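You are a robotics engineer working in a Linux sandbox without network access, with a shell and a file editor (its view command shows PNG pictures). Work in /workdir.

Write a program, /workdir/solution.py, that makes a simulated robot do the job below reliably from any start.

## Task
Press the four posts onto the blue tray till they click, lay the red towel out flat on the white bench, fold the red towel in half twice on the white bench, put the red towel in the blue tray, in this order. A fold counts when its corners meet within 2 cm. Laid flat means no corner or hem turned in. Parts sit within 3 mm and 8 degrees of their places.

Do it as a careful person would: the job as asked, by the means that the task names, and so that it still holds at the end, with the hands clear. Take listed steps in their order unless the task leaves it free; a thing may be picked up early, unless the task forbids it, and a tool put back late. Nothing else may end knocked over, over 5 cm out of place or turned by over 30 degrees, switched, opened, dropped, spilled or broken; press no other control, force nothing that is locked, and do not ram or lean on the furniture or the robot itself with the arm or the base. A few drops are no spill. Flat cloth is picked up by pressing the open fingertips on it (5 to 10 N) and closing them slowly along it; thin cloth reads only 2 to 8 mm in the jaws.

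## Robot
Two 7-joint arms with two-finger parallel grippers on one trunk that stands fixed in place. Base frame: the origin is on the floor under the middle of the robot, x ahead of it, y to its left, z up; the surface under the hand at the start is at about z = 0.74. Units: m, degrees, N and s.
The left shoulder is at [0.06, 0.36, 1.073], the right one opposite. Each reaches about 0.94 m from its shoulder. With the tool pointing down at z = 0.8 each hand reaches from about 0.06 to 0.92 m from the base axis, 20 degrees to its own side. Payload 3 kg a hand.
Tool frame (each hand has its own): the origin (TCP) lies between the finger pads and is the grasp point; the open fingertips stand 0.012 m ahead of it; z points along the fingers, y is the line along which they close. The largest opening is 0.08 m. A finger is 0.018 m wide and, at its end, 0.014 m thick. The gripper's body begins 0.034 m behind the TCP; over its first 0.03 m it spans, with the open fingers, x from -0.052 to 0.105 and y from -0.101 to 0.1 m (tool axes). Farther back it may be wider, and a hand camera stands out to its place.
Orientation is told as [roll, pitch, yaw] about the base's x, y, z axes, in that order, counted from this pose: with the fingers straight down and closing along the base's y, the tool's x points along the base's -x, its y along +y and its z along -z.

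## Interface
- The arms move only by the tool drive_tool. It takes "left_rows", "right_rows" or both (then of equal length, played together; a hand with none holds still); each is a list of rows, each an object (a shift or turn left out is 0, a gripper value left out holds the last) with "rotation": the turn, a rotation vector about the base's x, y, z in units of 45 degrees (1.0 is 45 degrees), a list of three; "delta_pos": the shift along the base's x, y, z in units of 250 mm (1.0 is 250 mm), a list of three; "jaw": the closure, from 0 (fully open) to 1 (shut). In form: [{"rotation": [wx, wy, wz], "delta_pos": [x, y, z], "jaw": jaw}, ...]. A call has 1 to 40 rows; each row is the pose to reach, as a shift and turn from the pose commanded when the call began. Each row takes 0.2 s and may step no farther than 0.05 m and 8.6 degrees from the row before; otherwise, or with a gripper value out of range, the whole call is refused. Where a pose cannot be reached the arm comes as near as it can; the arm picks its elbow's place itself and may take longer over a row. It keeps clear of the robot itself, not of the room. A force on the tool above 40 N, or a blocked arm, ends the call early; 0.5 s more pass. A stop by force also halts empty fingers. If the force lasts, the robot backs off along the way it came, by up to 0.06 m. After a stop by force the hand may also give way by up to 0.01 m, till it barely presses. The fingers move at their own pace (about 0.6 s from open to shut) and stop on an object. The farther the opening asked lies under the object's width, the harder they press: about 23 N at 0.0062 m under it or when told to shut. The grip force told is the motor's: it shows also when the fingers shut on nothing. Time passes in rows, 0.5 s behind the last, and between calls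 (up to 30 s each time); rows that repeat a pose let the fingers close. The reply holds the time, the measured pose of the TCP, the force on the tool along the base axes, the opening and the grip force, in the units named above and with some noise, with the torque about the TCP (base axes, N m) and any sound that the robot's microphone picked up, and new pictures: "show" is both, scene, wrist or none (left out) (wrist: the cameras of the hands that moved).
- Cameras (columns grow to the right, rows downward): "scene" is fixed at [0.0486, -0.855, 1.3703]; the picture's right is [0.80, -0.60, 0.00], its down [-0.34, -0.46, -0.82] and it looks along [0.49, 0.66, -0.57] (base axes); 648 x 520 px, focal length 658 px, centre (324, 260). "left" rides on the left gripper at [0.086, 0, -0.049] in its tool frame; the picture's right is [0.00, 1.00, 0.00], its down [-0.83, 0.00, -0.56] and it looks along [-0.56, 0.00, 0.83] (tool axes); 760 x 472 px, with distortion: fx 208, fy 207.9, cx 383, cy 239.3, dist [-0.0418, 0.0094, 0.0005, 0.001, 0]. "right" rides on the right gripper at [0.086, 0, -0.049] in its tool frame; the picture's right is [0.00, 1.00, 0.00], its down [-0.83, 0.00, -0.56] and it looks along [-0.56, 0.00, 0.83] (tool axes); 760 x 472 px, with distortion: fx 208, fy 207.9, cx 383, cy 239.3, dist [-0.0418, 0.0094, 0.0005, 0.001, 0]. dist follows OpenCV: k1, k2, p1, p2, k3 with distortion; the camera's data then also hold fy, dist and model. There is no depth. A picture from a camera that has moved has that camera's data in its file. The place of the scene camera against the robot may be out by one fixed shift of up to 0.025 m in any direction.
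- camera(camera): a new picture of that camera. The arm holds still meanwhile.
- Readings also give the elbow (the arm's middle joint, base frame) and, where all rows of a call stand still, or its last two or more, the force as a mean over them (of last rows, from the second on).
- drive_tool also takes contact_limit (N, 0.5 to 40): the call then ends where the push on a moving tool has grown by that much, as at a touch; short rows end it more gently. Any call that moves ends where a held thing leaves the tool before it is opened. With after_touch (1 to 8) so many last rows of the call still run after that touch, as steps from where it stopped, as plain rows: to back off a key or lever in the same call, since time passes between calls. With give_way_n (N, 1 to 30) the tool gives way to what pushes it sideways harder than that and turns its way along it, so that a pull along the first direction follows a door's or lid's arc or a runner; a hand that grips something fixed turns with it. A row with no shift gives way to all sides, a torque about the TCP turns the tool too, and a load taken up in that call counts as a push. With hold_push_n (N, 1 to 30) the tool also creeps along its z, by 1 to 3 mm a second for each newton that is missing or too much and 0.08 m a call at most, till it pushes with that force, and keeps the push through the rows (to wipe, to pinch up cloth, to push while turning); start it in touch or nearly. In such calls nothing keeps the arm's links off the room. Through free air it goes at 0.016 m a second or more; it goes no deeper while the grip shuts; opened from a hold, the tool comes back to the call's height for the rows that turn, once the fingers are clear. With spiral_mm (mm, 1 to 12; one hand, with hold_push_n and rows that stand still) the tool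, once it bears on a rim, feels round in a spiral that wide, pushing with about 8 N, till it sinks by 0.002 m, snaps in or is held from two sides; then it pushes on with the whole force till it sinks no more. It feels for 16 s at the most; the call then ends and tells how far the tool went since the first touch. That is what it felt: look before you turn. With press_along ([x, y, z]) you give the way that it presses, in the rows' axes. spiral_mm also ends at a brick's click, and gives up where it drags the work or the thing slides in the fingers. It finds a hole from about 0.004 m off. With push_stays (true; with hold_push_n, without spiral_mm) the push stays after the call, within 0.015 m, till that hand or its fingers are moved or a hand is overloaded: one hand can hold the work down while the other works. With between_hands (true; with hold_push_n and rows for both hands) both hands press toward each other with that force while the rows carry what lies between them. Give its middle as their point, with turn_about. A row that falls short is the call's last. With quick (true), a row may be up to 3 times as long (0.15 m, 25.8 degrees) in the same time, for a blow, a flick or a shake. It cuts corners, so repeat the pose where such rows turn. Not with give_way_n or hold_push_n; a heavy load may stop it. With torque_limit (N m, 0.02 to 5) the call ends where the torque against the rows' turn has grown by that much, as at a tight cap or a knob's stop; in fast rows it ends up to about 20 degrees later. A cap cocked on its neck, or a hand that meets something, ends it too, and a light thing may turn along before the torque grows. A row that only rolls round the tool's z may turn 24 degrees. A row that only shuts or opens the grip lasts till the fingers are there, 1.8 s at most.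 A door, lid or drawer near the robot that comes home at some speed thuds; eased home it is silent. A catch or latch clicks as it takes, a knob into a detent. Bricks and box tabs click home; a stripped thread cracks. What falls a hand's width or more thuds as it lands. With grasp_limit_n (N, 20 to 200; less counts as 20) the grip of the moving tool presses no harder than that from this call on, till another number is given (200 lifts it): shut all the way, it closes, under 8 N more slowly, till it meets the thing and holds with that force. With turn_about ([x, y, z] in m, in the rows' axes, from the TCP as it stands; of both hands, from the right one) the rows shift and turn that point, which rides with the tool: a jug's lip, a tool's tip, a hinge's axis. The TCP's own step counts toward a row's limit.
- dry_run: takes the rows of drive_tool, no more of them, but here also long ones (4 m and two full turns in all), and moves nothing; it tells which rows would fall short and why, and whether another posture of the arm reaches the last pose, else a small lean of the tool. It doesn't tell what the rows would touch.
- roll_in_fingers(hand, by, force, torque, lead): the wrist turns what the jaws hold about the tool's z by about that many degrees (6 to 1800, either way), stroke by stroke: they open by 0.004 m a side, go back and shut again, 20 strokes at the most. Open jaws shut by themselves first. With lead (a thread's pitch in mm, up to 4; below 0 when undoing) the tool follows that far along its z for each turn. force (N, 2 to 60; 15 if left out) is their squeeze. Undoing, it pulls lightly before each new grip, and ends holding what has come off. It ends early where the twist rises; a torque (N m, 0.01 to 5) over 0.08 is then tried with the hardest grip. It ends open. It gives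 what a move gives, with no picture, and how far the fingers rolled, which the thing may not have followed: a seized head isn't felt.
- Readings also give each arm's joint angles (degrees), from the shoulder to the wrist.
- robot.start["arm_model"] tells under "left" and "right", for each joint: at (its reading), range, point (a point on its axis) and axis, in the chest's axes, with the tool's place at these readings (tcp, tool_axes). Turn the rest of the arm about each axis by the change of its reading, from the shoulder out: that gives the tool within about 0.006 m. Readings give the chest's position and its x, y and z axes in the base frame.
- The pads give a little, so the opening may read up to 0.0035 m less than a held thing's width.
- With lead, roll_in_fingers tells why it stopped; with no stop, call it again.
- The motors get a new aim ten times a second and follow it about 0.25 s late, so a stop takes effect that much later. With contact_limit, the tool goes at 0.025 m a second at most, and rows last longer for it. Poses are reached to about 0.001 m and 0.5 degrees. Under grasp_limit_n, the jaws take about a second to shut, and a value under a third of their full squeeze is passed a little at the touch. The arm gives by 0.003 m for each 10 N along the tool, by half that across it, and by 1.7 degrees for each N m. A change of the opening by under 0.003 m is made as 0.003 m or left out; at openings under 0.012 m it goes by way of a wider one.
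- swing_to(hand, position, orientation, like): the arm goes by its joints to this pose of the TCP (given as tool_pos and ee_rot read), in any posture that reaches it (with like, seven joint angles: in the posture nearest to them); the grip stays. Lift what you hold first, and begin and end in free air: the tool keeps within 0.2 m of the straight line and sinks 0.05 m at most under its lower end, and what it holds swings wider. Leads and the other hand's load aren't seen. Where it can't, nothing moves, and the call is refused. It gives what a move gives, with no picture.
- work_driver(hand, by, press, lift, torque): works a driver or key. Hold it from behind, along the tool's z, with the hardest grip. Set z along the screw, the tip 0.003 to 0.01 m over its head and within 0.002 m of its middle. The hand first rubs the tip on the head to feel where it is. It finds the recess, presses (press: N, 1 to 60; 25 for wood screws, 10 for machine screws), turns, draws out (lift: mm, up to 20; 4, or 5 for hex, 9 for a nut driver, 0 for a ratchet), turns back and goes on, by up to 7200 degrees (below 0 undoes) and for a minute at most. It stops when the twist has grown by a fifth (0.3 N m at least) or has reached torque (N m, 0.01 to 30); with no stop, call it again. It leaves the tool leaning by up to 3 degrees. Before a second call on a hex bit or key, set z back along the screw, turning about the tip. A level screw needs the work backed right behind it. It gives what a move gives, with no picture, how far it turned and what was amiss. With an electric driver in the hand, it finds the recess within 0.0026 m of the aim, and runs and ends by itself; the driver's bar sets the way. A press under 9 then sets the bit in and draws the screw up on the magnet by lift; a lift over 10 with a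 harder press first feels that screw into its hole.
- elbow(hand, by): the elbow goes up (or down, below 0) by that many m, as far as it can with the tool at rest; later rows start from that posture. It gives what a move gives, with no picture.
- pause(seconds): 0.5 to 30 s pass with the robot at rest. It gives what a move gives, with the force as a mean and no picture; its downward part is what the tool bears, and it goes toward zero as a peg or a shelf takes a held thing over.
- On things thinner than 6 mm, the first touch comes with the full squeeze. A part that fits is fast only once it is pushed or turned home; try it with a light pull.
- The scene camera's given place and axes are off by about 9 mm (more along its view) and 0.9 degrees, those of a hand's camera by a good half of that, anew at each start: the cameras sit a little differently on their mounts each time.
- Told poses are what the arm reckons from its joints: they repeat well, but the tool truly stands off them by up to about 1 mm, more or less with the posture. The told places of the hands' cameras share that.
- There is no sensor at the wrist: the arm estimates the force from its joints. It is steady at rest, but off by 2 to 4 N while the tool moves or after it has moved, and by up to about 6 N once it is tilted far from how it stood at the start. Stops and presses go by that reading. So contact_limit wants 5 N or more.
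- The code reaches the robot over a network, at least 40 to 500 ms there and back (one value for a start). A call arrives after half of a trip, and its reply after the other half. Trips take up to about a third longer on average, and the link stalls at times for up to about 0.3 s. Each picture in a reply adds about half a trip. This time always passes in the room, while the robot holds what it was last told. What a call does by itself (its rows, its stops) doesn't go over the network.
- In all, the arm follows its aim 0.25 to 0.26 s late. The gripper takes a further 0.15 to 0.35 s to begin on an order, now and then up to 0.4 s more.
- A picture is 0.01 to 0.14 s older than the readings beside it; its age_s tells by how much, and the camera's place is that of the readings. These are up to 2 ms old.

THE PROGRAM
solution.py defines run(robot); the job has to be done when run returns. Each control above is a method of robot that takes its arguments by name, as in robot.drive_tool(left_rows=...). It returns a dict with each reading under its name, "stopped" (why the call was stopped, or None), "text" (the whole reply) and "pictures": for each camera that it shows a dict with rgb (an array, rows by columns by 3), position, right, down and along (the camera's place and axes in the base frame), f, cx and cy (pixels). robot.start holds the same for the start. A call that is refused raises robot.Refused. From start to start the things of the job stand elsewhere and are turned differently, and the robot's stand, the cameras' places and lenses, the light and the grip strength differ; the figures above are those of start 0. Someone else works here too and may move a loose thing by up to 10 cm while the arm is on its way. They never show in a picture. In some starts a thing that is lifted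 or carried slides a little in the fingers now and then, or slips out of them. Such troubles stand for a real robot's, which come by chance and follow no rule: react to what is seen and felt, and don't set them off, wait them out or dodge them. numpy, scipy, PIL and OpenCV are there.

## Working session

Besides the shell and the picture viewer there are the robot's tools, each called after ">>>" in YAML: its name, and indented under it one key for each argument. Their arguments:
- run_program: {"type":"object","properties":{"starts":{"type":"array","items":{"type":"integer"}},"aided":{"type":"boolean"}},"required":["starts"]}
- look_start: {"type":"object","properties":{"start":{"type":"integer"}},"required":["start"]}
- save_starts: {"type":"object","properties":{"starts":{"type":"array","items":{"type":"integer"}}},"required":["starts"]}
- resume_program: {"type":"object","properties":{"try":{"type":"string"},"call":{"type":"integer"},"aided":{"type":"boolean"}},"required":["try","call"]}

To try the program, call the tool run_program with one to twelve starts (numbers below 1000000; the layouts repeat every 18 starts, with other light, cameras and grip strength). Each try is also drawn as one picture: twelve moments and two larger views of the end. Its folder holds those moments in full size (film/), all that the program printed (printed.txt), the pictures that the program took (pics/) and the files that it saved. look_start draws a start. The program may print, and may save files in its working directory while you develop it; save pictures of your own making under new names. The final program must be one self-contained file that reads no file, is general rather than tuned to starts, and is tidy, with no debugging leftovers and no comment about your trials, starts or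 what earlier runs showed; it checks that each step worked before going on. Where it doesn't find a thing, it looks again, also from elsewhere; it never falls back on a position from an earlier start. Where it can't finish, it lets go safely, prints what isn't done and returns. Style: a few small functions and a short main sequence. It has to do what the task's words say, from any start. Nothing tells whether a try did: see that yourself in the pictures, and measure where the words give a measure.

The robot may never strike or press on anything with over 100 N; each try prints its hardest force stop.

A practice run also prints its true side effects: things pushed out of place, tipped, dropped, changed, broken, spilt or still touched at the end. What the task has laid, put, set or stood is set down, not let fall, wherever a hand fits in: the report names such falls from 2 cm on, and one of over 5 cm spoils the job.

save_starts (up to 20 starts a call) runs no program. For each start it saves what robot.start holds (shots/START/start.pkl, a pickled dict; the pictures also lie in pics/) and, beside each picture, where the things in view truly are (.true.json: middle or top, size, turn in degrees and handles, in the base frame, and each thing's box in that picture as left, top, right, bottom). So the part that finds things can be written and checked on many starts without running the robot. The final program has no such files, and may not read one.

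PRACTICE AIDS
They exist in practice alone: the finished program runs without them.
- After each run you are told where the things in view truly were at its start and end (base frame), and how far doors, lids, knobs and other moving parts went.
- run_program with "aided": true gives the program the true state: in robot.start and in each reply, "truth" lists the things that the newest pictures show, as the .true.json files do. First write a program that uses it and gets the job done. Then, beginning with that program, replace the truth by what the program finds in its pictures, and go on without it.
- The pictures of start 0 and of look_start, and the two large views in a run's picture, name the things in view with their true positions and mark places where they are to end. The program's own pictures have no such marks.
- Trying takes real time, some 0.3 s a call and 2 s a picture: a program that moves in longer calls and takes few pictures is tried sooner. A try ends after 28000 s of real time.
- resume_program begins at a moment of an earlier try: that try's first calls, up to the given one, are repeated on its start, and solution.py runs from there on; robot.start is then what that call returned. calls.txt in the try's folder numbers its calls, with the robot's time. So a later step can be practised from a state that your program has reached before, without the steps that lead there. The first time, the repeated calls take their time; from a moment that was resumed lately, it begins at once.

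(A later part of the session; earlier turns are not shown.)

```bash
cd /workdir && ls && wc -l src/*.py && cat build.sh && cat src/10_core.py src/15_dev.py
```

```text
build.sh
dev
pics
runs
shots
solution.py
src
start0
v
  358 src/10_core.py
    7 src/15_dev.py
  233 src/20_vision.py
  224 src/30_posts.py
   95 src/40_outline.py
  211 src/50_cloth.py
  186 src/60_towel.py
  135 src/70_fold.py
   81 src/80_tray.py
   46 src/90_main.py
 1576 total
#!/bin/bash
# usage: build.sh [main file] ; final: build.sh final
cd /workdir
if [ "$1" == final ]; then
  cat src/[1-8]*.py src/90_main.py | grep -v '# DEV$' > solution.py
else
  cat src/[1-8]*.py ${1:-src/90_main.py} > solution.py
fi
python3 -c "import ast;ast.parse(open('solution.py').read())" && wc -l solution.py
"""Fit four posts to a tray, spread a towel, fold it twice and lay it in the tray.

A pose is (x, y, z, yaw, tilt): the TCP's place, the turn about the vertical and the lean about
the line along which the fingers close. Units are m, degrees, N and s.
"""
import itertools
from collections import namedtuple

import cv2
import numpy as np
from scipy.ndimage import minimum_filter1d
from scipy.optimize import least_squares
from scipy.spatial import cKDTree
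from scipy.spatial.transform import Rotation
import pickle, time, traceback  # DEV

BENCH = 0.74
BENCH_DEPTH, BENCH_LEFT = 0.67, 1.01  # its depth, and how far it runs on to the left of the tray
TRAY_HALF = np.array([0.125, 0.165])
TRAY_FLOOR, TRAY_RIM, PIN_TOP = BENCH + 0.005, BENCH + 0.016, BENCH + 0.03
PINS = np.array([(1, 1), (1, -1), (-1, -1), (-1, 1)]) * [0.1147, 0.1547]
POST_LENGTH, POST_RADIUS = 0.055, 0.0102
LEAFLET_HALF, LEAFLET_HEIGHT, LEAFLET_SLOPE = 0.21, 0.27, 57
TOWEL = np.array([0.35, 0.5])
T0 = time.time()  # DEV
def log(*a): print('%4.0f' % (time.time() - T0), *[np.round(x, 4).tolist() if isinstance(x, (np.ndarray, float, np.floating)) else x for x in a], file=open('log.txt', 'a'))  # DEV
def keep(name, thing, n=[0]): n[0] += 1; pickle.dump(thing, open(f'p{n[0]:03d}_{name}.pkl', 'wb')); log('kept', n[0], name)  # DEV


class Unfinished(Exception):
    """A step of the job could not be done."""


# ---------------------------------------------------------------- geometry

def heading(yaw):
    return np.array([np.cos(np.radians(yaw)), np.sin(np.radians(yaw))])


def bearing(vector):
    return np.degrees(np.arctan2(vector[1], vector[0]))


def unit(vector):
    return vector / max(np.linalg.norm(vector), 1e-9)


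def wrap(angle):
    return (angle + 180) % 360 - 180


def spin(yaw):
    """The 2 x 2 matrix of a turn in the bench's plane."""
    return np.column_stack([heading(yaw), heading(yaw + 90)])


def tool_axes(pose, roll=0):
    pose = np.asarray(pose, float)
    angles = np.stack([np.zeros(pose.shape[:-1]) + roll, pose[..., 4], pose[..., 3]], -1)
    return Rotation.from_euler('xyz', angles, degrees=True).as_matrix() * [-1, 1, -1]


def raised(pose, height):
    return np.asarray(pose, float) + [0, 0, height, 0, 0]


def densify(ways, step, turn):
    """Cut ways (count, waypoints, 5) into equally many short steps; the first pose is left out."""
    poses = []
    for a, b in zip(ways.swapaxes(0, 1), ways.swapaxes(0, 1)[1:]):
        need = max(np.linalg.norm((b - a)[:, :3], axis=1).max() / step,
                   np.linalg.norm((b - a)[:, 3:], axis=1).max() / turn, 1)
        count = int(np.ceil(need))
        poses += [a + (b - a) * k / count for k in range(1, count + 1)]
    return np.stack(poses, 1)


# ---------------------------------------------------------------- the arms

# Spheres (x, y, z, radius in the tool's frame) that cover the hand, its camera and the wrist.
HAND = np.array([(0, y, z, r) for y in (-.078, -.04, 0, .04, .078) for z, r in ((-.056, .023), (-.082, .031))]
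                + [(-.04, 0, -.067, .017), (-.04, 0, -.088, .017), (.095, 0, -.069, .019), (.06, 0, -.085, .012),
                   (0, .05, -.13, .045), (0, -.05, -.13, .045), (0, 0, -.15, .055), (0, 0, -.2, .06), (0, 0, -.25, .06)])
CAMERA = np.array([0.086, 0, -0.049])
MAX_OPENING = 0.08
# Postures from which the search for joint angles sets out.
POSTURES = np.array([(-swivel, 25, swivel, 110, twist, 50, roll) for swivel, twist in ((0, 0), (30, -60), (-30, 60), (0, 80), (0, -80))
                     for roll in (-150, -45, 60)], float)


def gap_between(ours, theirs, radii):
    """The least gap between the spheres of two arms. The links count slimmer here, for the robot guards them itself."""
    radii = np.minimum(radii, .07)
    return (np.linalg.norm(ours[:, :, None] - theirs[:, None], axis=3) - radii[:, None] - radii).min((1, 2)) - .012


class Arm:
    """One arm: its latest readings, its kinematics and the correction of its camera's mount."""

    def __init__(self, cell, name):
        model, chest = cell.robot.start['arm_model'][name], np.array(cell.robot.start['chest position'])
        self.cell, self.name, self.side = cell, name, 1 if name == 'left' else -1
        self.zero = np.array(model['at'])
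        self.low, self.high = np.array(model['range']).T + [[7], [-7]]
        self.low[3], self.high[3], self.low[5] = 38, self.high[3] + 3, -8
        self.points, self.axes = np.array(model['point']) + chest, np.array(model['axis'])
        self.tcp, self.frame = np.array(model['tcp']) + chest, np.array(model['tool_axes']).T
        self.shoulder = self.points[0, :2]
        self.mount = np.zeros(6)
        self.yaw, self.aim = 0.0, None

    def read(self, what):
        return np.array(self.cell.readings[f'{self.name}_{what}'], float)

    @property
    def pose(self):
        _, tilt, yaw = self.read('ee_rot')
        return np.array([*self.read('tool_pos'), self.yaw + wrap(yaw - self.yaw), tilt])

    @property
    def origin(self):
        """The place and the tool axes that rows count from: those last commanded if known, else those measured."""
        if self.aim is not None and np.linalg.norm((self.aim - self.pose)[:3]) < .005:
            return self.aim[:3], tool_axes(self.aim)
        return self.pose[:3], tool_axes(self.pose, self.read('ee_rot')[0])

    @property
    def other(self):
        return self.cell.right if self is self.cell.left else self.cell.left

    def forward(self, joints):
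        """TCPs, tool axes, joint points and joint axes for many sets of joint angles."""
        turn, shift = np.tile(np.eye(3), (len(joints), 1, 1)), np.zeros((len(joints), 3))
        points, axes = [], []
        for point, axis, change in zip(self.points, self.axes, (joints - self.zero).T):
            points.append(turn @ point + shift)
            axes.append(turn @ axis)
            turn = turn @ Rotation.from_rotvec(np.outer(change, axis), degrees=True).as_matrix()
            shift = points[-1] - turn @ point
        return turn @ self.tcp + shift, turn @ self.frame, np.stack(points, 1), np.stack(axes, 1)

    def inverse(self, poses, joints, rounds=4):
        """Joint angles that reach the poses by the least change from those given; and which poses are reached."""
        wanted = tool_axes(poses)
        for left in range(rounds, -1, -1):
            tcp, frame, points, axes = self.forward(joints)
            twist = Rotation.from_matrix(wanted @ frame.swapaxes(1, 2)).as_rotvec()
            error = np.hstack([poses[:, :3] - tcp, .25 * twist])
            if not left:
                return joints, np.linalg.norm(error, axis=1) < .002
            jacobian = np.concatenate([np.cross(axes, tcp[:, None] - points), .25 * axes], 2)
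            change = jacobian @ np.linalg.solve(jacobian.swapaxes(1, 2) @ jacobian + 2e-4 * np.eye(6), error[..., None])
            change = np.degrees(change[..., 0])
            joints = np.clip(joints + change / np.maximum(1, np.abs(change).max(1)[:, None] / 25), self.low, self.high)

    def spheres(self, joints, opening):
        """Centres and radii of spheres round the fingers, the hand and the forearm."""
        fingers = [(0, side * (opening / 2 + out), z, r) for side in (-1, 1)
                   for out, z, r in ((.007, .001, .009), (.012, -.02, .012))]
        hand = np.vstack([fingers, HAND])
        tcp, frame, points, axes = self.forward(joints)
        wrist, elbow, across = points[:, 5], points[:, 3], .07 * axes[:, 5]
        links = [wrist, wrist + across, wrist - across, .7 * wrist + .3 * elbow, .35 * wrist + .65 * elbow, elbow]
        centres = np.hstack([tcp[:, None] + hand[:, :3] @ frame.swapaxes(1, 2), np.stack(links, 1)])
        return centres, np.r_[hand[:, 3], .085, .075, .075, .1, .09, .11]

    def discomfort(self, joints, opening, margin=.001, alone=False):
        """How near postures come to things and to the joints' limits: infinite where the arm would touch."""
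        centres, radii = self.spheres(joints, opening)
        gaps = self.cell.clearance(centres) - radii
        if not alone:
            others = self.other.spheres(self.other.read('joint angles')[None], MAX_OPENING)[0]
            gaps = np.where(gap_between(centres, others, radii)[:, None] > 0, gaps, 0)
        slack = np.minimum(joints - self.low, self.high - joints).min(1)
        strain = np.maximum(0, 1 - slack / 25) + np.maximum(0, np.abs(joints[:, 2]) / 40 - .5)
        strain += np.maximum(0, 1 - gaps[:, 4:14].min(1) / .03) + 2 * np.maximum(0, 1 - gaps[:, 18:].min(1) / .05)
        return np.where(gaps.min(1) > margin, strain, np.inf)

    def rate(self, ways, joints, opening=MAX_OPENING, alone=False):
        """The worst discomfort along each way, begun in its own posture; infinite where the arm can't follow."""
        costs, joints = np.zeros(len(ways)), joints.copy()
        for poses in densify(ways, .04, 12).swapaxes(0, 1):
            alive = np.isfinite(costs)
            if alive.any():
                joints[alive], reached = self.inverse(poses[alive], joints[alive])
                here = np.where(reached, self.discomfort(joints[alive], opening, alone=alone), np.inf)
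                costs[alive] = np.maximum(costs[alive], here)
        return costs

    def rate_swings(self, postures):
        """The cost of going by the joints from the present posture to each of others."""
        start, costs = self.read('joint angles'), np.zeros(len(postures))
        ends = self.forward(np.vstack([start, postures]))[0]
        for part in np.arange(.1, .95, .1):
            joints = start + part * (postures - start)
            tcp = self.forward(joints)[0]
            astray = np.linalg.norm(tcp - (1 - part) * ends[0] - part * ends[1:], axis=1) > .18
            astray |= tcp[:, 2] < np.minimum(ends[0, 2], ends[1:, 2]) - .04
            costs[astray | np.isinf(self.discomfort(joints, MAX_OPENING, margin=.02, alone=True))] = np.inf
        return costs + np.abs(postures - start).max(1) / 200

    def plan(self, ways, extra=0, swing=True, worst=4, count=4, **options):
        """Postures in which to begin some of the ways, as (cost, posture, way), the best first."""
        ways = np.array([[way[0], *way] for way in ways], float)
        extra = np.repeat(np.zeros(len(ways)) + extra, len(POSTURES))
        ways, seeds = np.repeat(ways, len(POSTURES), 0), np.tile(POSTURES, (len(ways), 1))
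        seeds[:, 0] -= self.side * bearing((ways[:, 0, :2] - self.shoulder).T)
        postures, reached = self.inverse(ways[:, 0], seeds, rounds=20)
        costs = np.where(reached, extra, np.inf)
        if reached.any():
            costs[reached] += self.rate(ways[reached], postures[reached], **options)
        good = costs - extra < worst
        costs[~good] = np.inf
        if good.any() and swing:
            costs[good] += self.rate_swings(postures[good])
        log('plan', self.name, len(ways), reached.sum(), good.sum(), np.isfinite(costs).sum(), costs.min(), 'q', postures[costs.argmin()].round())  # DEV
        return [(costs[k], postures[k], ways[k, 1:]) for k in np.argsort(costs)[:count] if np.isfinite(costs[k])]

    def swing(self, ways, **options):
        """Swing to the first pose of the handiest of several ways, and return that way; or None."""
        way = self.take_up(self.plan(ways, **options))
        if way is None and self.pose[2] < 1.04 and self.plan(ways, swing=False, **options):
            self.park()
            way = self.take_up(self.plan(ways, **options))
        return way

    def take_up(self, plans):
        for _, posture, way in plans:
            try:
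                reply = self.cell.call('swing_to', hand=self.name, position=way[0, :3].tolist(), like=posture.tolist(),
                                       orientation=[0.0, float(way[0, 4]), float(wrap(way[0, 3]))])
            except self.cell.robot.Refused as e:  # DEV
                log('REFUSED', e); continue  # DEV
            except self.cell.robot.Refused:
                continue
            self.yaw, self.aim = way[0, 3], None if reply['stopped'] else way[0]
            return None if reply['stopped'] else way
        return None

    def park(self):
        """Take the hand up and to its own side of the work."""
        home = np.array([.42, self.cell.tray[1] + (.72 if self.side > 0 else -.05), 1.05, 0, 15])
        if np.linalg.norm((self.pose - home)[:3]) < .01 or self.take_up(self.plan([[home]])) is not None:
            return
        self.move([[*self.pose[:2], max(1, self.pose[2]), self.pose[3], 15]])
        if self.take_up(self.plan([[home]]) + self.plan([[home]], swing=False)) is None:
            raise Unfinished(f'the {self.name} hand could not be moved aside')

    def move(self, way, **options):
        return self.cell.drive({self: way}, **options)

    def set_jaws(self, openings, **options):
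        rows = [{'jaw': float(1 - opening / MAX_OPENING)} for opening in openings]
        return self.cell.call('drive_tool', **{f'{self.name}_rows': rows}, **options)

    def look(self):
        picture = self.cell.call('camera', camera=self.name)['pictures'][self.name]
        keep(self.name, (picture, self.cell.readings.get('truth'), self.mount, self.pose))  # DEV
        return View(picture, self.mount)

    def look_at(self, spot, distance, yaws=(0,), tilts=(15, 0, -15, -30)):
        """A picture of a spot on the bench, from as steep above as the arm can manage; or None."""
        ways, extra = [], []
        for yaw, tilt in itertools.product(yaws, tilts):
            axes = tool_axes([0, 0, 0, yaw, tilt])
            eye = np.array([*spot, BENCH]) - distance * axes @ [-.36, 0, .93]
            ways.append([(*(eye - axes @ CAMERA), yaw, tilt)])
            extra.append((tilts[0] - tilt) / 15)
        return None if self.swing(ways, extra=extra) is None else self.look()


class Cell:
    """The robot and what is known of the things round it."""

    def __init__(self, robot):
        self.robot, self.readings = robot, dict(robot.start)
        self.left, self.right = Arm(self, 'left'), Arm(self, 'right')
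        self.tray = self.leaflet = self.heap = self.front = self.end = None
        self.loose, self.fitted = [], []

    def call(self, control, **arguments):
        reply = getattr(self.robot, control)(**arguments)
        self.readings.update(reply)
        if reply.get('stopped') or 'hold_push_n' in arguments:
            self.left.aim = self.right.aim = None
        if control != 'camera':  # DEV
            for arm in (self.left, self.right):  # DEV
                if f'{arm.name}_rows' in arguments or arguments.get('hand') == arm.name: log('  t', reply['time_s'], arm.name, arm.pose, 'F', arm.read('ft_force'), 'w', arm.read('grip_width'), arm.read('grip_force'), 'q', arm.read('joint angles').round())  # DEV
            extra = [l for l in reply['text'].split('\n') if not l.startswith(('left', 'right', 'chest', 'time_s'))]  # DEV
            if extra: log('     ', extra)  # DEV
        return reply

    def drive(self, ways, speed=.22, opening=None, ease=0, **options):
        """Move one arm or both through their waypoints, eased over so many rows; stops early where a call is stopped."""
        arms = list(ways)
        paths = densify(np.array([[arm.pose, *ways[arm]] for arm in arms], float), speed * .2, 8)
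        while True:
            turned = np.abs(paths[:, :40 - ease, 3] - [[arm.pose[3]] for arm in arms]).max(0)
            count = max(1, np.cumprod(turned < 160).sum())
            rows = {}
            for arm, path in zip(arms, paths[:, :count]):
                place, axes = arm.origin
                padded = np.vstack([*[arm.pose] * ease, path, *[path[-1]] * ease])
                path = np.mean([padded[lag:lag + count + ease] for lag in range(ease + 1)], 0)
                turns = Rotation.from_matrix(tool_axes(path) @ axes.T).as_rotvec(degrees=True) / 45
                shifts = (path[:, :3] - place) / .25
                jaw = {} if opening is None else {'jaw': float(1 - opening / MAX_OPENING)}
                rows[f'{arm.name}_rows'] = [{'delta_pos': s.tolist(), 'rotation': t.tolist(), **jaw}
                                            for s, t in zip(shifts, turns)]
                arm.yaw, arm.aim = (arm.pose[3] + path[-1, 3]) / 2, None if arm.aim is None else path[-1]
            reply = self.call('drive_tool', **rows, **options)
            for arm in arms:
                arm.yaw = arm.pose[3]
            paths = paths[:, count:]
            if reply['stopped'] or not paths.shape[1]:
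                return reply
            if any(np.linalg.norm(path[0, :3] - arm.pose[:3]) > .049 for arm, path in zip(arms, paths)):
                return {**reply, 'stopped': 'the arm fell short'}

    def pins(self):
        return self.tray[:2] + PINS @ spin(self.tray[2]).T

    def beside_tray(self, spots):
        """How far spots lie outside the tray's outline (below 0 inside)."""
        return (np.abs((spots - self.tray[:2]) @ spin(self.tray[2])) - TRAY_HALF).max(-1)

    def before_leaflet(self, spots, z):
        if self.leaflet is None:
            return np.ones(spots.shape[:-1])
        behind, aside = np.moveaxis((spots - self.leaflet[:2]) @ spin(self.leaflet[2]), -1, 0)
        up, out = heading(LEAFLET_SLOPE)
        beyond = np.maximum(np.abs(aside) - LEAFLET_HALF, z - BENCH - LEAFLET_HEIGHT)
        return np.maximum(up * (z - BENCH) - out * behind, beyond) - .004

    def from_heap(self, spots):
        return self.heap.query(spots)[0] if self.heap else np.ones(spots.shape[:-1])

    def clearance(self, points):
        """Distance of points from the bench, the walls and the rigid things on the bench."""
        spots, z = points[..., :2], points[..., 2]
        gaps = [z - BENCH, self.before_leaflet(spots, z), np.hypot(self.from_heap(spots), np.maximum(z - BENCH - .02, 0))]
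        for arm in (self.left, self.right):
            gaps.append(np.hypot(np.linalg.norm(spots - arm.shoulder, axis=-1), np.maximum(z - 1.1, 0)) - .115)
        if self.front is not None:
            gaps += [self.front + BENCH_DEPTH - spots[..., 0], self.end - spots[..., 1]]
        if self.tray is not None:
            outside = self.beside_tray(spots)
            gaps += [np.hypot(np.maximum(np.abs(outside + .002) - .002, 0), np.maximum(z - TRAY_RIM, 0)),
                     np.maximum(outside, z - TRAY_FLOOR)]
            for index, pin in enumerate(self.pins()):
                top, radius = (TRAY_RIM + .047, .011) if index in self.fitted else (PIN_TOP - .008, .009)
                gaps.append(np.hypot(np.linalg.norm(spots - pin, axis=-1), np.maximum(z - top, 0)) - radius)
        for post in self.loose:
            along, across = np.moveaxis((spots - post[:2]) @ spin(post[2]), -1, 0)
            gaps.append(np.sqrt(np.maximum(np.abs(along) - .02, 0) ** 2 + across ** 2 + (z - BENCH - .01) ** 2) - .011)
        return np.minimum.reduce(gaps)


def towel_truth(cell, tag=''):  # DEV
    for t in cell.readings.get('truth') or []:  # DEV
        if t['name'] == 'red towel':  # DEV
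            c = np.array(t['own_corners']); d = lambda i, j: round(float(np.linalg.norm((c[i] - c[j])[:2])) * 1000)  # DEV
            log('TOWEL', tag, c, t.get('lies_open'), t.get('top_z'), {f'{i}{j}': d(i, j) for i, j in itertools.combinations(range(4), 2) if d(i, j) < 100 and abs(c[i,2]-c[j,2]) < .1}); cell.mid = np.array(t['centre'][:2]); return c  # DEV
def scene(cell, tag=''):  # DEV
    p = cell.call('camera', camera='scene')['pictures']['scene']; keep('scene', (p, cell.readings.get('truth'), np.zeros(6), np.zeros(5))); return towel_truth(cell, tag)  # DEV
```

```bash
cd /workdir && cat src/20_vision.py src/40_outline.py
```

```text
# ---------------------------------------------------------------- pictures

class View:
    """A white-balanced picture and the camera that took it."""

    def __init__(self, picture, mount=np.zeros(6)):
        self.picture = picture
        rgb = cv2.GaussianBlur(picture['rgb'].astype(np.float32), (0, 0), .6) + 1
        grey = rgb[(rgb.min(2) > .65 * rgb.max(2)) & (rgb[..., 1] > 60)]
        self.rgb = rgb / np.median(grey / grey[:, 1:2], 0) if len(grey) else rgb
        self.lens = np.array([[picture['f'], 0, picture['cx']], [0, picture.get('fy', picture['f']), picture['cy']],
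                              [0, 0, 1]], float)
        self.distortion = np.array(picture.get('dist', np.zeros(5)), float)
        self.correct(mount)

    def correct(self, mount):
        """Place the camera by its told pose and a correction (shift, turn) in its own axes."""
        told = np.column_stack([self.picture[key] for key in ('right', 'down', 'along')])
        self.eye = self.picture['position'] + told @ mount[:3]
        self.axes = told @ Rotation.from_rotvec(mount[3:]).as_matrix()

    def pixels(self, points):
        local = (np.asarray(points) - self.eye) @ self.axes
        x, y = np.moveaxis(local[..., :2] / np.maximum(local[..., 2:], 1e-3), -1, 0)
        k1, k2, p1, p2, _ = self.distortion
        square = x * x + y * y
        gain = 1 + k1 * square + k2 * square ** 2
        bent = np.stack([x * gain + 2 * p1 * x * y + p2 * (square + 2 * x * x),
                         y * gain + 2 * p2 * x * y + p1 * (square + 2 * y * y)], -1)
        return bent * np.diag(self.lens)[:2] + self.lens[:2, 2]

    def spots(self, pixels, z=BENCH):
        """Where the rays through pixels meet the level z."""
        flat = cv2.undistortPoints(np.reshape(pixels, (-1, 1, 2)).astype(float), self.lens, self.distortion)[:, 0]
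        rays = np.c_[flat, np.ones(len(flat))] @ self.axes.T
        return self.eye[:2] + rays[:, :2] * (z - self.eye[2]) / np.minimum(rays[:, 2:], -1e-3)

    def sample(self, points):
        """The colours at a grid (rows, columns, 3) of points; 0 outside the picture."""
        return cv2.remap(self.rgb, self.pixels(points).astype(np.float32), None, cv2.INTER_LINEAR)

    def outlines(self, has_colour, least=25):
        mask = has_colour(cv2.resize(self.rgb, None, fx=2, fy=2)).astype(np.uint8)
        found = cv2.findContours(mask, cv2.RETR_EXTERNAL, cv2.CHAIN_APPROX_NONE)[0]
        return [outline[:, 0] / 2 - .25 for outline in found if cv2.contourArea(outline) >= 4 * least]

    def holds(self, outline):
        return outline.min() > 1 and (outline.max(0) < np.array(self.rgb.shape[1::-1]) - 2).all()


def is_yellow(rgb):
    r, g, b = np.moveaxis(rgb, -1, 0)
    return (g - b > .3 * g) & (g > .62 * r) & (r > 25) & (r > .95 * g)


def is_blue(rgb):
    r, g, b = np.moveaxis(rgb, -1, 0)
    return (b - r > .27 * b) & (b > 1.12 * g) & (b > 18)


def box_round(spots):
    """Middle, long side, short side and direction of the long side of the least rectangle round spots."""
    middle, (a, b), yaw = cv2.minAreaRect((1000 * spots).astype(np.float32))
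    return np.array(middle) / 1000, max(a, b) / 1000, min(a, b) / 1000, yaw + 90 * (b > a)


def area_of(spots):
    return cv2.contourArea((1000 * spots).astype(np.float32)) / 1e6


def rings(profile, angles=range(0, 360, 15)):
    """Points on circles (place along x, radius) about the x axis; angles count from the top."""
    return np.array([[(x, *(radius * heading(angle))[::-1]) for angle in angles] for x, radius in profile])


# A post's surface, with its socket toward +x.
POST = rings([(POST_LENGTH / 2, POST_RADIUS)] + [(-POST_LENGTH / 2 + .006 * (1 - heading(a)[1]), POST_RADIUS * heading(a)[0])
                                                 for a in (0, 20, 40, 60, 75, 90)]).reshape(-1, 3)
FAN = np.column_stack([heading(angle) for angle in range(0, 360, 15)])


def lying(post, points=POST, floor=BENCH):
    """Points of a post that lies at (x, y, direction of its socket), in the base frame."""
    return np.concatenate([points[..., :2] @ spin(post[2]).T + post[:2], points[..., 2:] + floor + POST_RADIUS], -1)


def overhang(view, outline, points):
    """By how many pixels the picture of a convex body stands out over an outline, in each direction."""
    return (view.pixels(points) @ FAN).max(0) - (outline @ FAN).max(0)


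def socket_signs(view, post, floor):
    """How plainly the picture shows this post's ring, and its hole where that faces the camera."""
    facing = int(bearing([view.eye[2] - floor, (view.eye[:2] - post[:2]) @ heading(post[2] + 90)]))
    skin = rings([(x, POST_RADIUS) for x in np.arange(.005, .0181, .0005)], range(facing - 40, facing + 41, 8))
    shade = view.sample(lying(post, skin, floor))[..., 0].mean(1) + 1
    ring = (1 - 2 * shade[5:-5] / (shade[:-10] + shade[10:])).max()
    hole = lying(post, rings([(POST_LENGTH / 2, .002)]), floor)
    shown = unit(view.eye - hole[0, 0])[:2] @ heading(post[2])
    darkness = 1 - view.sample(hole)[..., 0].mean() / np.median(shade)
    return min(ring, .04), np.clip(shown - .15, 0, .3) * (darkness - .18 - .4 * shown)


def find_posts(cell, view):
    """The posts that lie in full view, as (pose, outline, how sure its direction is)."""
    found = []
    for outline in filter(view.holds, view.outlines(is_yellow)):
        middle, length, _, yaw = box_round(view.spots(outline, BENCH + POST_RADIUS))
        if not .04 < length < .11 or cell.clearance(np.r_[middle, BENCH + .03]) < -.012 or middle[1] < cell.tray[1] - .3:
            continue
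        if any(np.linalg.norm(view.spots(outline, TRAY_RIM + .03) - cell.pins()[pin], axis=1).min() < .016 for pin in cell.fitted):
            continue
        floor = floor_at(cell, middle)
        fits = [least_squares(lambda post: overhang(view, outline, lying(post, floor=floor)), [*middle, yaw + flip],
                              x_scale=[.001, .001, 3], max_nfev=12) for flip in (0, 180)]
        signs = [sum(socket_signs(view, fit.x, floor)) - .15 * fit.fun.std() for fit in fits]
        best = fits[int(np.argmax(signs))]
        size = np.linalg.norm(np.ptp(outline, axis=0))
        if best.fun.std() < .3 + .022 * size and abs(best.fun.mean()) < .6 + .03 * size:
            found.append((best.x, outline, abs(signs[0] - signs[1])))
    return found


def floor_at(cell, spot):
    return TRAY_FLOOR if cell.tray is not None and cell.beside_tray(spot) < 0 else BENCH


def find_tray(view):
    """The tray's middle and the direction of its short sides, or None."""
    for outline in sorted(view.outlines(is_blue, 800), key=len, reverse=True):
        spots = view.spots(outline, TRAY_RIM - .004)
        middle, length, width, yaw = box_round(spots)
        if np.abs([width, length] - 2 * TRAY_HALF).max() < .028 and area_of(spots) > .75 * length * width:
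            return np.array([*middle, yaw + 90])
    return None


def find_leaflet(view):
    """The middle of the leaflet's foot and the way it leans, from the two blue figures low on it; or None."""
    figures = []
    for outline in filter(view.holds, view.outlines(is_blue, 80)):
        spots = view.spots(outline, BENCH + .055)
        if .004 < area_of(spots) < .04:
            moments = cv2.moments(outline.astype(np.float32))
            figures.append(view.spots([moments['m10'] / moments['m00'], moments['m01'] / moments['m00']], BENCH + .055)[0])
    for left, right in sorted(itertools.permutations(figures, 2), key=lambda pair: pair[0][0] + pair[1][0]):
        yaw = wrap(bearing(left - right) - 90)
        if abs(np.linalg.norm(left - right) - .202) < .018 and abs(yaw) < 30:
            return np.array([*((left + right) / 2 - .035 * heading(yaw)), yaw])
    return None


def level_grid(xs, ys, z=BENCH):
    return np.stack(np.meshgrid(xs, ys, [z], indexing='ij'), -1)[:, :, 0]


def find_front(view, y):
    """The x of the bench's front edge near y: the first long, sharp step from the dark floor to the bright top."""
    xs = np.arange(.2, .62, .002)
    shade = np.log(view.sample(level_grid(xs, np.arange(y - .25, y + .25, .004)))[..., 1] + 5)
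    smooth = cv2.blur(shade, (9, 3))
    grain = cv2.blur(np.abs(shade - cv2.blur(shade, (5, 5))), (9, 3))
    plain = np.median(smooth - 8 * grain, axis=1)
    seen = np.median(shade, axis=1) > np.log(6)
    return xs[4 + np.argmax((plain[8:] - plain[:-8]) * seen[:-8])]


def find_end(cell, view):
    """The y of the bench's left edge, by the wall: the sharpest step into shade there."""
    ys = cell.tray[1] + BENCH_LEFT + np.arange(-.04, .2, .002)
    shade = np.log(view.sample(level_grid(cell.front + np.arange(.03, .45, .004), ys))[..., 1] + 5)
    steps = np.median(np.where(shade[:, 6:] > np.log(6), shade[:, :-6] - shade[:, 6:], 0), axis=0)
    log('end', ys[3 + steps.argmax()], steps.max())  # DEV
    return ys[3 + steps.argmax()] if steps.max() > .12 else cell.end


def find_pin(view, guess):
    """The place of the bare pin near a guess: a grey disc amid the blue. Or None."""
    steps = np.arange(-32, 33) * .0005
    r, _, b = np.moveaxis(view.sample(level_grid(guess[0] + steps, guess[1] + steps, PIN_TOP - .002)), -1, 0)
    blue = np.clip((b - r) / (b + 1) / .45, 0, 1).astype(np.float32)
    radii = np.hypot(*np.meshgrid(steps[17:-17], steps[17:-17]))
    disc, ring = radii < .0038, (radii > .0045) & (radii < .007)
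    match = cv2.matchTemplate(blue, (ring / ring.sum() - disc / disc.sum()).astype(np.float32), cv2.TM_CCORR)
    log('pin match', match.max())  # DEV
    return guess + steps[15:-15][list(np.unravel_index(match.argmax(), match.shape))] if match.max() > .36 else None


def shows_yellow(view, points):
    """Whether a post's colour fills the places of a grid of points in the picture."""
    return np.mean(is_yellow(view.sample(points))) > .9


def find_heap(cell, view):
    """The spots that the crumpled towel covers, as a tree to search; or None."""
    spots = level_grid(cell.front + np.arange(0, BENCH_DEPTH, .004), np.arange(cell.tray[1], cell.end, .004), BENCH + .015)
    r, g, _ = np.moveaxis(view.sample(spots), -1, 0)
    red = cv2.morphologyEx(((r > 1.6 * g) & (r > 20)).astype(np.uint8), cv2.MORPH_OPEN, np.ones((2, 2)))
    red = cv2.morphologyEx(red, cv2.MORPH_CLOSE, np.ones((7, 7))) > 0
    return cKDTree(spots[red][:, :2]) if red.any() else None


def calibrate(cell, views):
    """Correct the mounts of the hands' cameras so that all their views agree on where the posts lie."""
    arms = list(views)
    sights = [(arms.index(arm), view, *sight) for arm in arms for view in views[arm] for sight in find_posts(cell, view)]
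    posts, matched = [], []
    for camera, view, post, outline, _ in sorted(sights, key=lambda sight: -sight[4]):
        gaps = [np.linalg.norm(post[:2] - known[:2]) for known in posts]
        if min(gaps, default=1) > .03:
            posts.append(post)
            gaps.append(0)
        matched.append((camera, view, int(np.argmin(gaps)), outline))

    def errors(x):
        parts = [x[:12] / np.tile([.004, .004, .006, .006, .006, .006], 2)]
        for camera, view, index, outline in matched:
            view.correct(x[6 * camera:6 * camera + 6])
            ahead, behind = overhang(view, outline, lying(x[12 + 3 * index:15 + 3 * index])).reshape(2, -1)
            parts += [ahead - behind, .2 * (ahead + behind - np.mean(ahead + behind))]
        return np.concatenate(parts)

    scale = np.r_[np.tile([.001] * 3 + [.003] * 3, 2), np.tile([.001, .001, 3], len(posts))]
    x = least_squares(errors, np.r_[np.zeros(12), np.ravel(posts)], loss='soft_l1', x_scale=scale, max_nfev=25).x
    for camera, arm in enumerate(arms):
        arm.mount = x[6 * camera:6 * camera + 6]
        for view in views[arm]:
            view.correct(arm.mount)
    counts = np.bincount([index for _, _, index, _ in matched], minlength=len(posts))
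    log('calibrated', x[:12], counts, x[12:].reshape(-1, 3))  # DEV
    return [x[12 + 3 * index:15 + 3 * index] for index in np.argsort(-counts)[:4] if counts[index] > 1]


# ---------------------------------------------------------------- seeing the towel

PIXEL = 0.0015
Corner = namedtuple('Corner', 'tip outward blunt merit')
ROUND = np.array([(1, -1), (1, 1), (-1, 1), (-1, -1)])


class Outline:
    """The towel as a picture from a hand's camera shows it from above: its rim and the corners of that."""

    def __init__(self, cell, view, near=None, z=BENCH + .004):
        self.origin = np.array([cell.front - .04, cell.tray[1] - .2])
        grid = level_grid(self.origin[0] + np.arange(0, BENCH_DEPTH + .04, PIXEL), np.arange(self.origin[1], cell.end, PIXEL), z)
        r, g, b = np.moveaxis(view.sample(grid), -1, 0) + .01
        pixels = view.pixels(grid)
        fingers = (pixels[..., 1] > 308) & (np.abs(pixels[..., 0] - view.lens[0, 2]) < 190)
        seen = (g > 1) & ~fingers & (view.eye[2] - z > .3 * np.linalg.norm(grid - view.eye, axis=-1))
        redness = cv2.GaussianBlur(np.log(r / g), (0, 0), 1)
        redness -= np.percentile(redness[seen & (b < 1.2 * r) & (g > .6 * np.median(g[seen]))], 30)
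        cloth = (seen & (redness > .15) & (b > .72 * g) & (cell.before_leaflet(grid[..., :2], z) > 0)).astype(np.uint8)
        cloth = cv2.morphologyEx(cloth, cv2.MORPH_OPEN, np.ones((2, 2)), anchor=(0, 0), borderValue=0)
        cloth = cv2.morphologyEx(np.pad(cloth, 10), cv2.MORPH_CLOSE, cv2.getStructuringElement(cv2.MORPH_ELLIPSE, (17, 17)))
        rims = cv2.findContours(cloth[10:-10, 10:-10], cv2.RETR_EXTERNAL, cv2.CHAIN_APPROX_NONE)[0]
        if near is not None:
            rims = [rim for rim in rims if cv2.pointPolygonTest(rim, (near - self.origin)[::-1] / PIXEL, True) > -.06 / PIXEL]
        rim = max(rims, key=cv2.contourArea, default=np.zeros((1, 1, 2), np.int32))
        inside = cv2.drawContours(np.zeros(seen.shape, np.uint8), [rim], 0, 1, cv2.FILLED)
        self.area, self.rim = cv2.contourArea(rim) * PIXEL ** 2, self.origin + PIXEL * rim[:, 0, ::-1]
        self.middle = self.origin + PIXEL * np.argwhere(inside).mean(0)
        self.cut = cv2.erode(seen.astype(np.uint8), np.ones((9, 9)))[rim[:, 0, 1], rim[:, 0, 0]] == 0
        slopes = np.gradient(cv2.GaussianBlur(np.clip(redness, 0, .6), (0, 0), 1.5))
        self.stripes = (slopes[0] + 1j * slopes[1]) * cv2.erode(inside, np.ones((9, 9)))
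        self.corners = self.find_corners() if self.area > .001 else []

    def weave(self, spot):
        """Four times the stripes' direction near a spot, as a complex number that is longer the more they agree."""
        low = np.maximum(((spot - self.origin - .033) / PIXEL).astype(int), 0)
        slopes = self.stripes[low[0]:low[0] + 44, low[1]:low[1] + 44]
        return (np.abs(slopes) * np.exp(4j * np.angle(slopes))).sum() / (np.abs(slopes).sum() + 1e-6)

    def find_corners(self):
        """The rim's corners. Merit is near 1 for square ones along the stripes, as the towel's own are if they lie free."""
        closed = np.vstack([self.rim, self.rim[:1]])
        lengths = np.r_[0, np.cumsum(np.linalg.norm(np.diff(closed, axis=0), axis=1))]
        rim = np.column_stack([np.interp(np.arange(0, lengths[-1], .002), lengths, part) for part in closed.T])
        ahead, behind = (np.roll(rim, shift, 0) - rim for shift in (-18, 18))
        angles = (bearing(behind.T) - bearing(ahead.T)) % 360
        corners = []
        for k in np.flatnonzero((angles < 130) & (angles == minimum_filter1d(angles, 31, mode='wrap'))):
            sides = [np.take(rim, k + way * np.arange(5, 24), 0, mode='wrap') for way in (1, -1)]
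            ways = [unit(side[-6:].mean(0) - side[:6].mean(0)) for side in sides]
            meeting = np.linalg.lstsq(np.column_stack([ways[0], -ways[1]]), sides[1].mean(0) - sides[0].mean(0), rcond=None)[0]
            tip = sides[0].mean(0) + meeting[0] * ways[0]
            blunt = np.linalg.norm(tip - rim[k])
            outward, angle = bearing(-ways[0] - ways[1]), abs(wrap(bearing(ways[1]) - bearing(ways[0])))
            weave = -(self.weave(rim[k] - .04 * heading(outward)) * np.exp(-4j * np.radians(outward))).real
            if not self.cut[np.linalg.norm(self.rim - rim[k], axis=1) < .02].any():
                merit = max(0, .5 + 1.3 * weave - max(abs(angle - 83) - 12, 0) / 50 - 25 * max(blunt - .005, 0))
                corners.append(Corner(rim[k] + (tip - rim[k]) * min(1, .005 / (blunt + 1e-6)), outward, blunt, merit))
        return corners

    def corner_near(self, spot, outward, within):
        """The corner nearest to a spot that points about that way; or None."""
        fitting = [corner for corner in self.corners
                   if np.linalg.norm(corner.tip - spot) < within and abs(wrap(corner.outward - outward)) < 40]
        return min(fitting, key=lambda corner: np.linalg.norm(corner.tip - spot), default=None)

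    def runs_along(self, start, end):
        """Near 1 if the stripes on top follow the line between two spots of the rim, near 0 if another layer covers it."""
        inward = .035 * unit(self.middle - (start + end) / 2)
        weaves = np.array([self.weave(spot + inward) for spot in np.linspace(start, end, 9)[2:-2]])
        return np.sort((weaves / np.abs(weaves).mean() * np.exp(-4j * np.radians(bearing(end - start)))).real)[:3].mean()

    def as_rectangle(self, size, slack):
        """Where the straight sides meet, counterclockwise from a short side on, if the towel lies as a rectangle of this size.
        Each of these corners is as blunt as the rim stays off it."""
        middle, length, width, yaw = box_round(self.rim)
        half, corners = np.array([length, width]) / 2, []
        for signs in ROUND:
            inside, lines = half - (self.rim - middle) @ spin(yaw) * signs, []
            for depth, along in (inside.T, inside.T[::-1]):
                side = (depth < .045) & (along > .4 * half.min()) & (along < 1.2 * half.min())
                if side.sum() < 20:
                    return None
                lines.append(np.polyfit(along[side], depth[side], 1))
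            (a, b), (c, d) = lines
            tip = middle + spin(yaw) @ (signs * (half - np.linalg.solve([[1, -a], [-c, 1]], [b, d])))
            blunt = max(-cv2.pointPolygonTest(self.rim.astype(np.float32), tip.tolist(), True), 0)
            corners.append(Corner(tip, yaw + bearing(signs), blunt, 1))
        tips = np.array([corner.tip for corner in corners])
        sides = np.linalg.norm(np.roll(tips, -1, 0) - tips, axis=1)
        log('RECT', sides, self.area / np.prod(size), np.array([c.blunt for c in corners]))  # DEV
        return corners if np.abs(sides - np.tile(size, 2)).max() < slack and self.area > (1 - 4 * slack) * np.prod(size) else None
```

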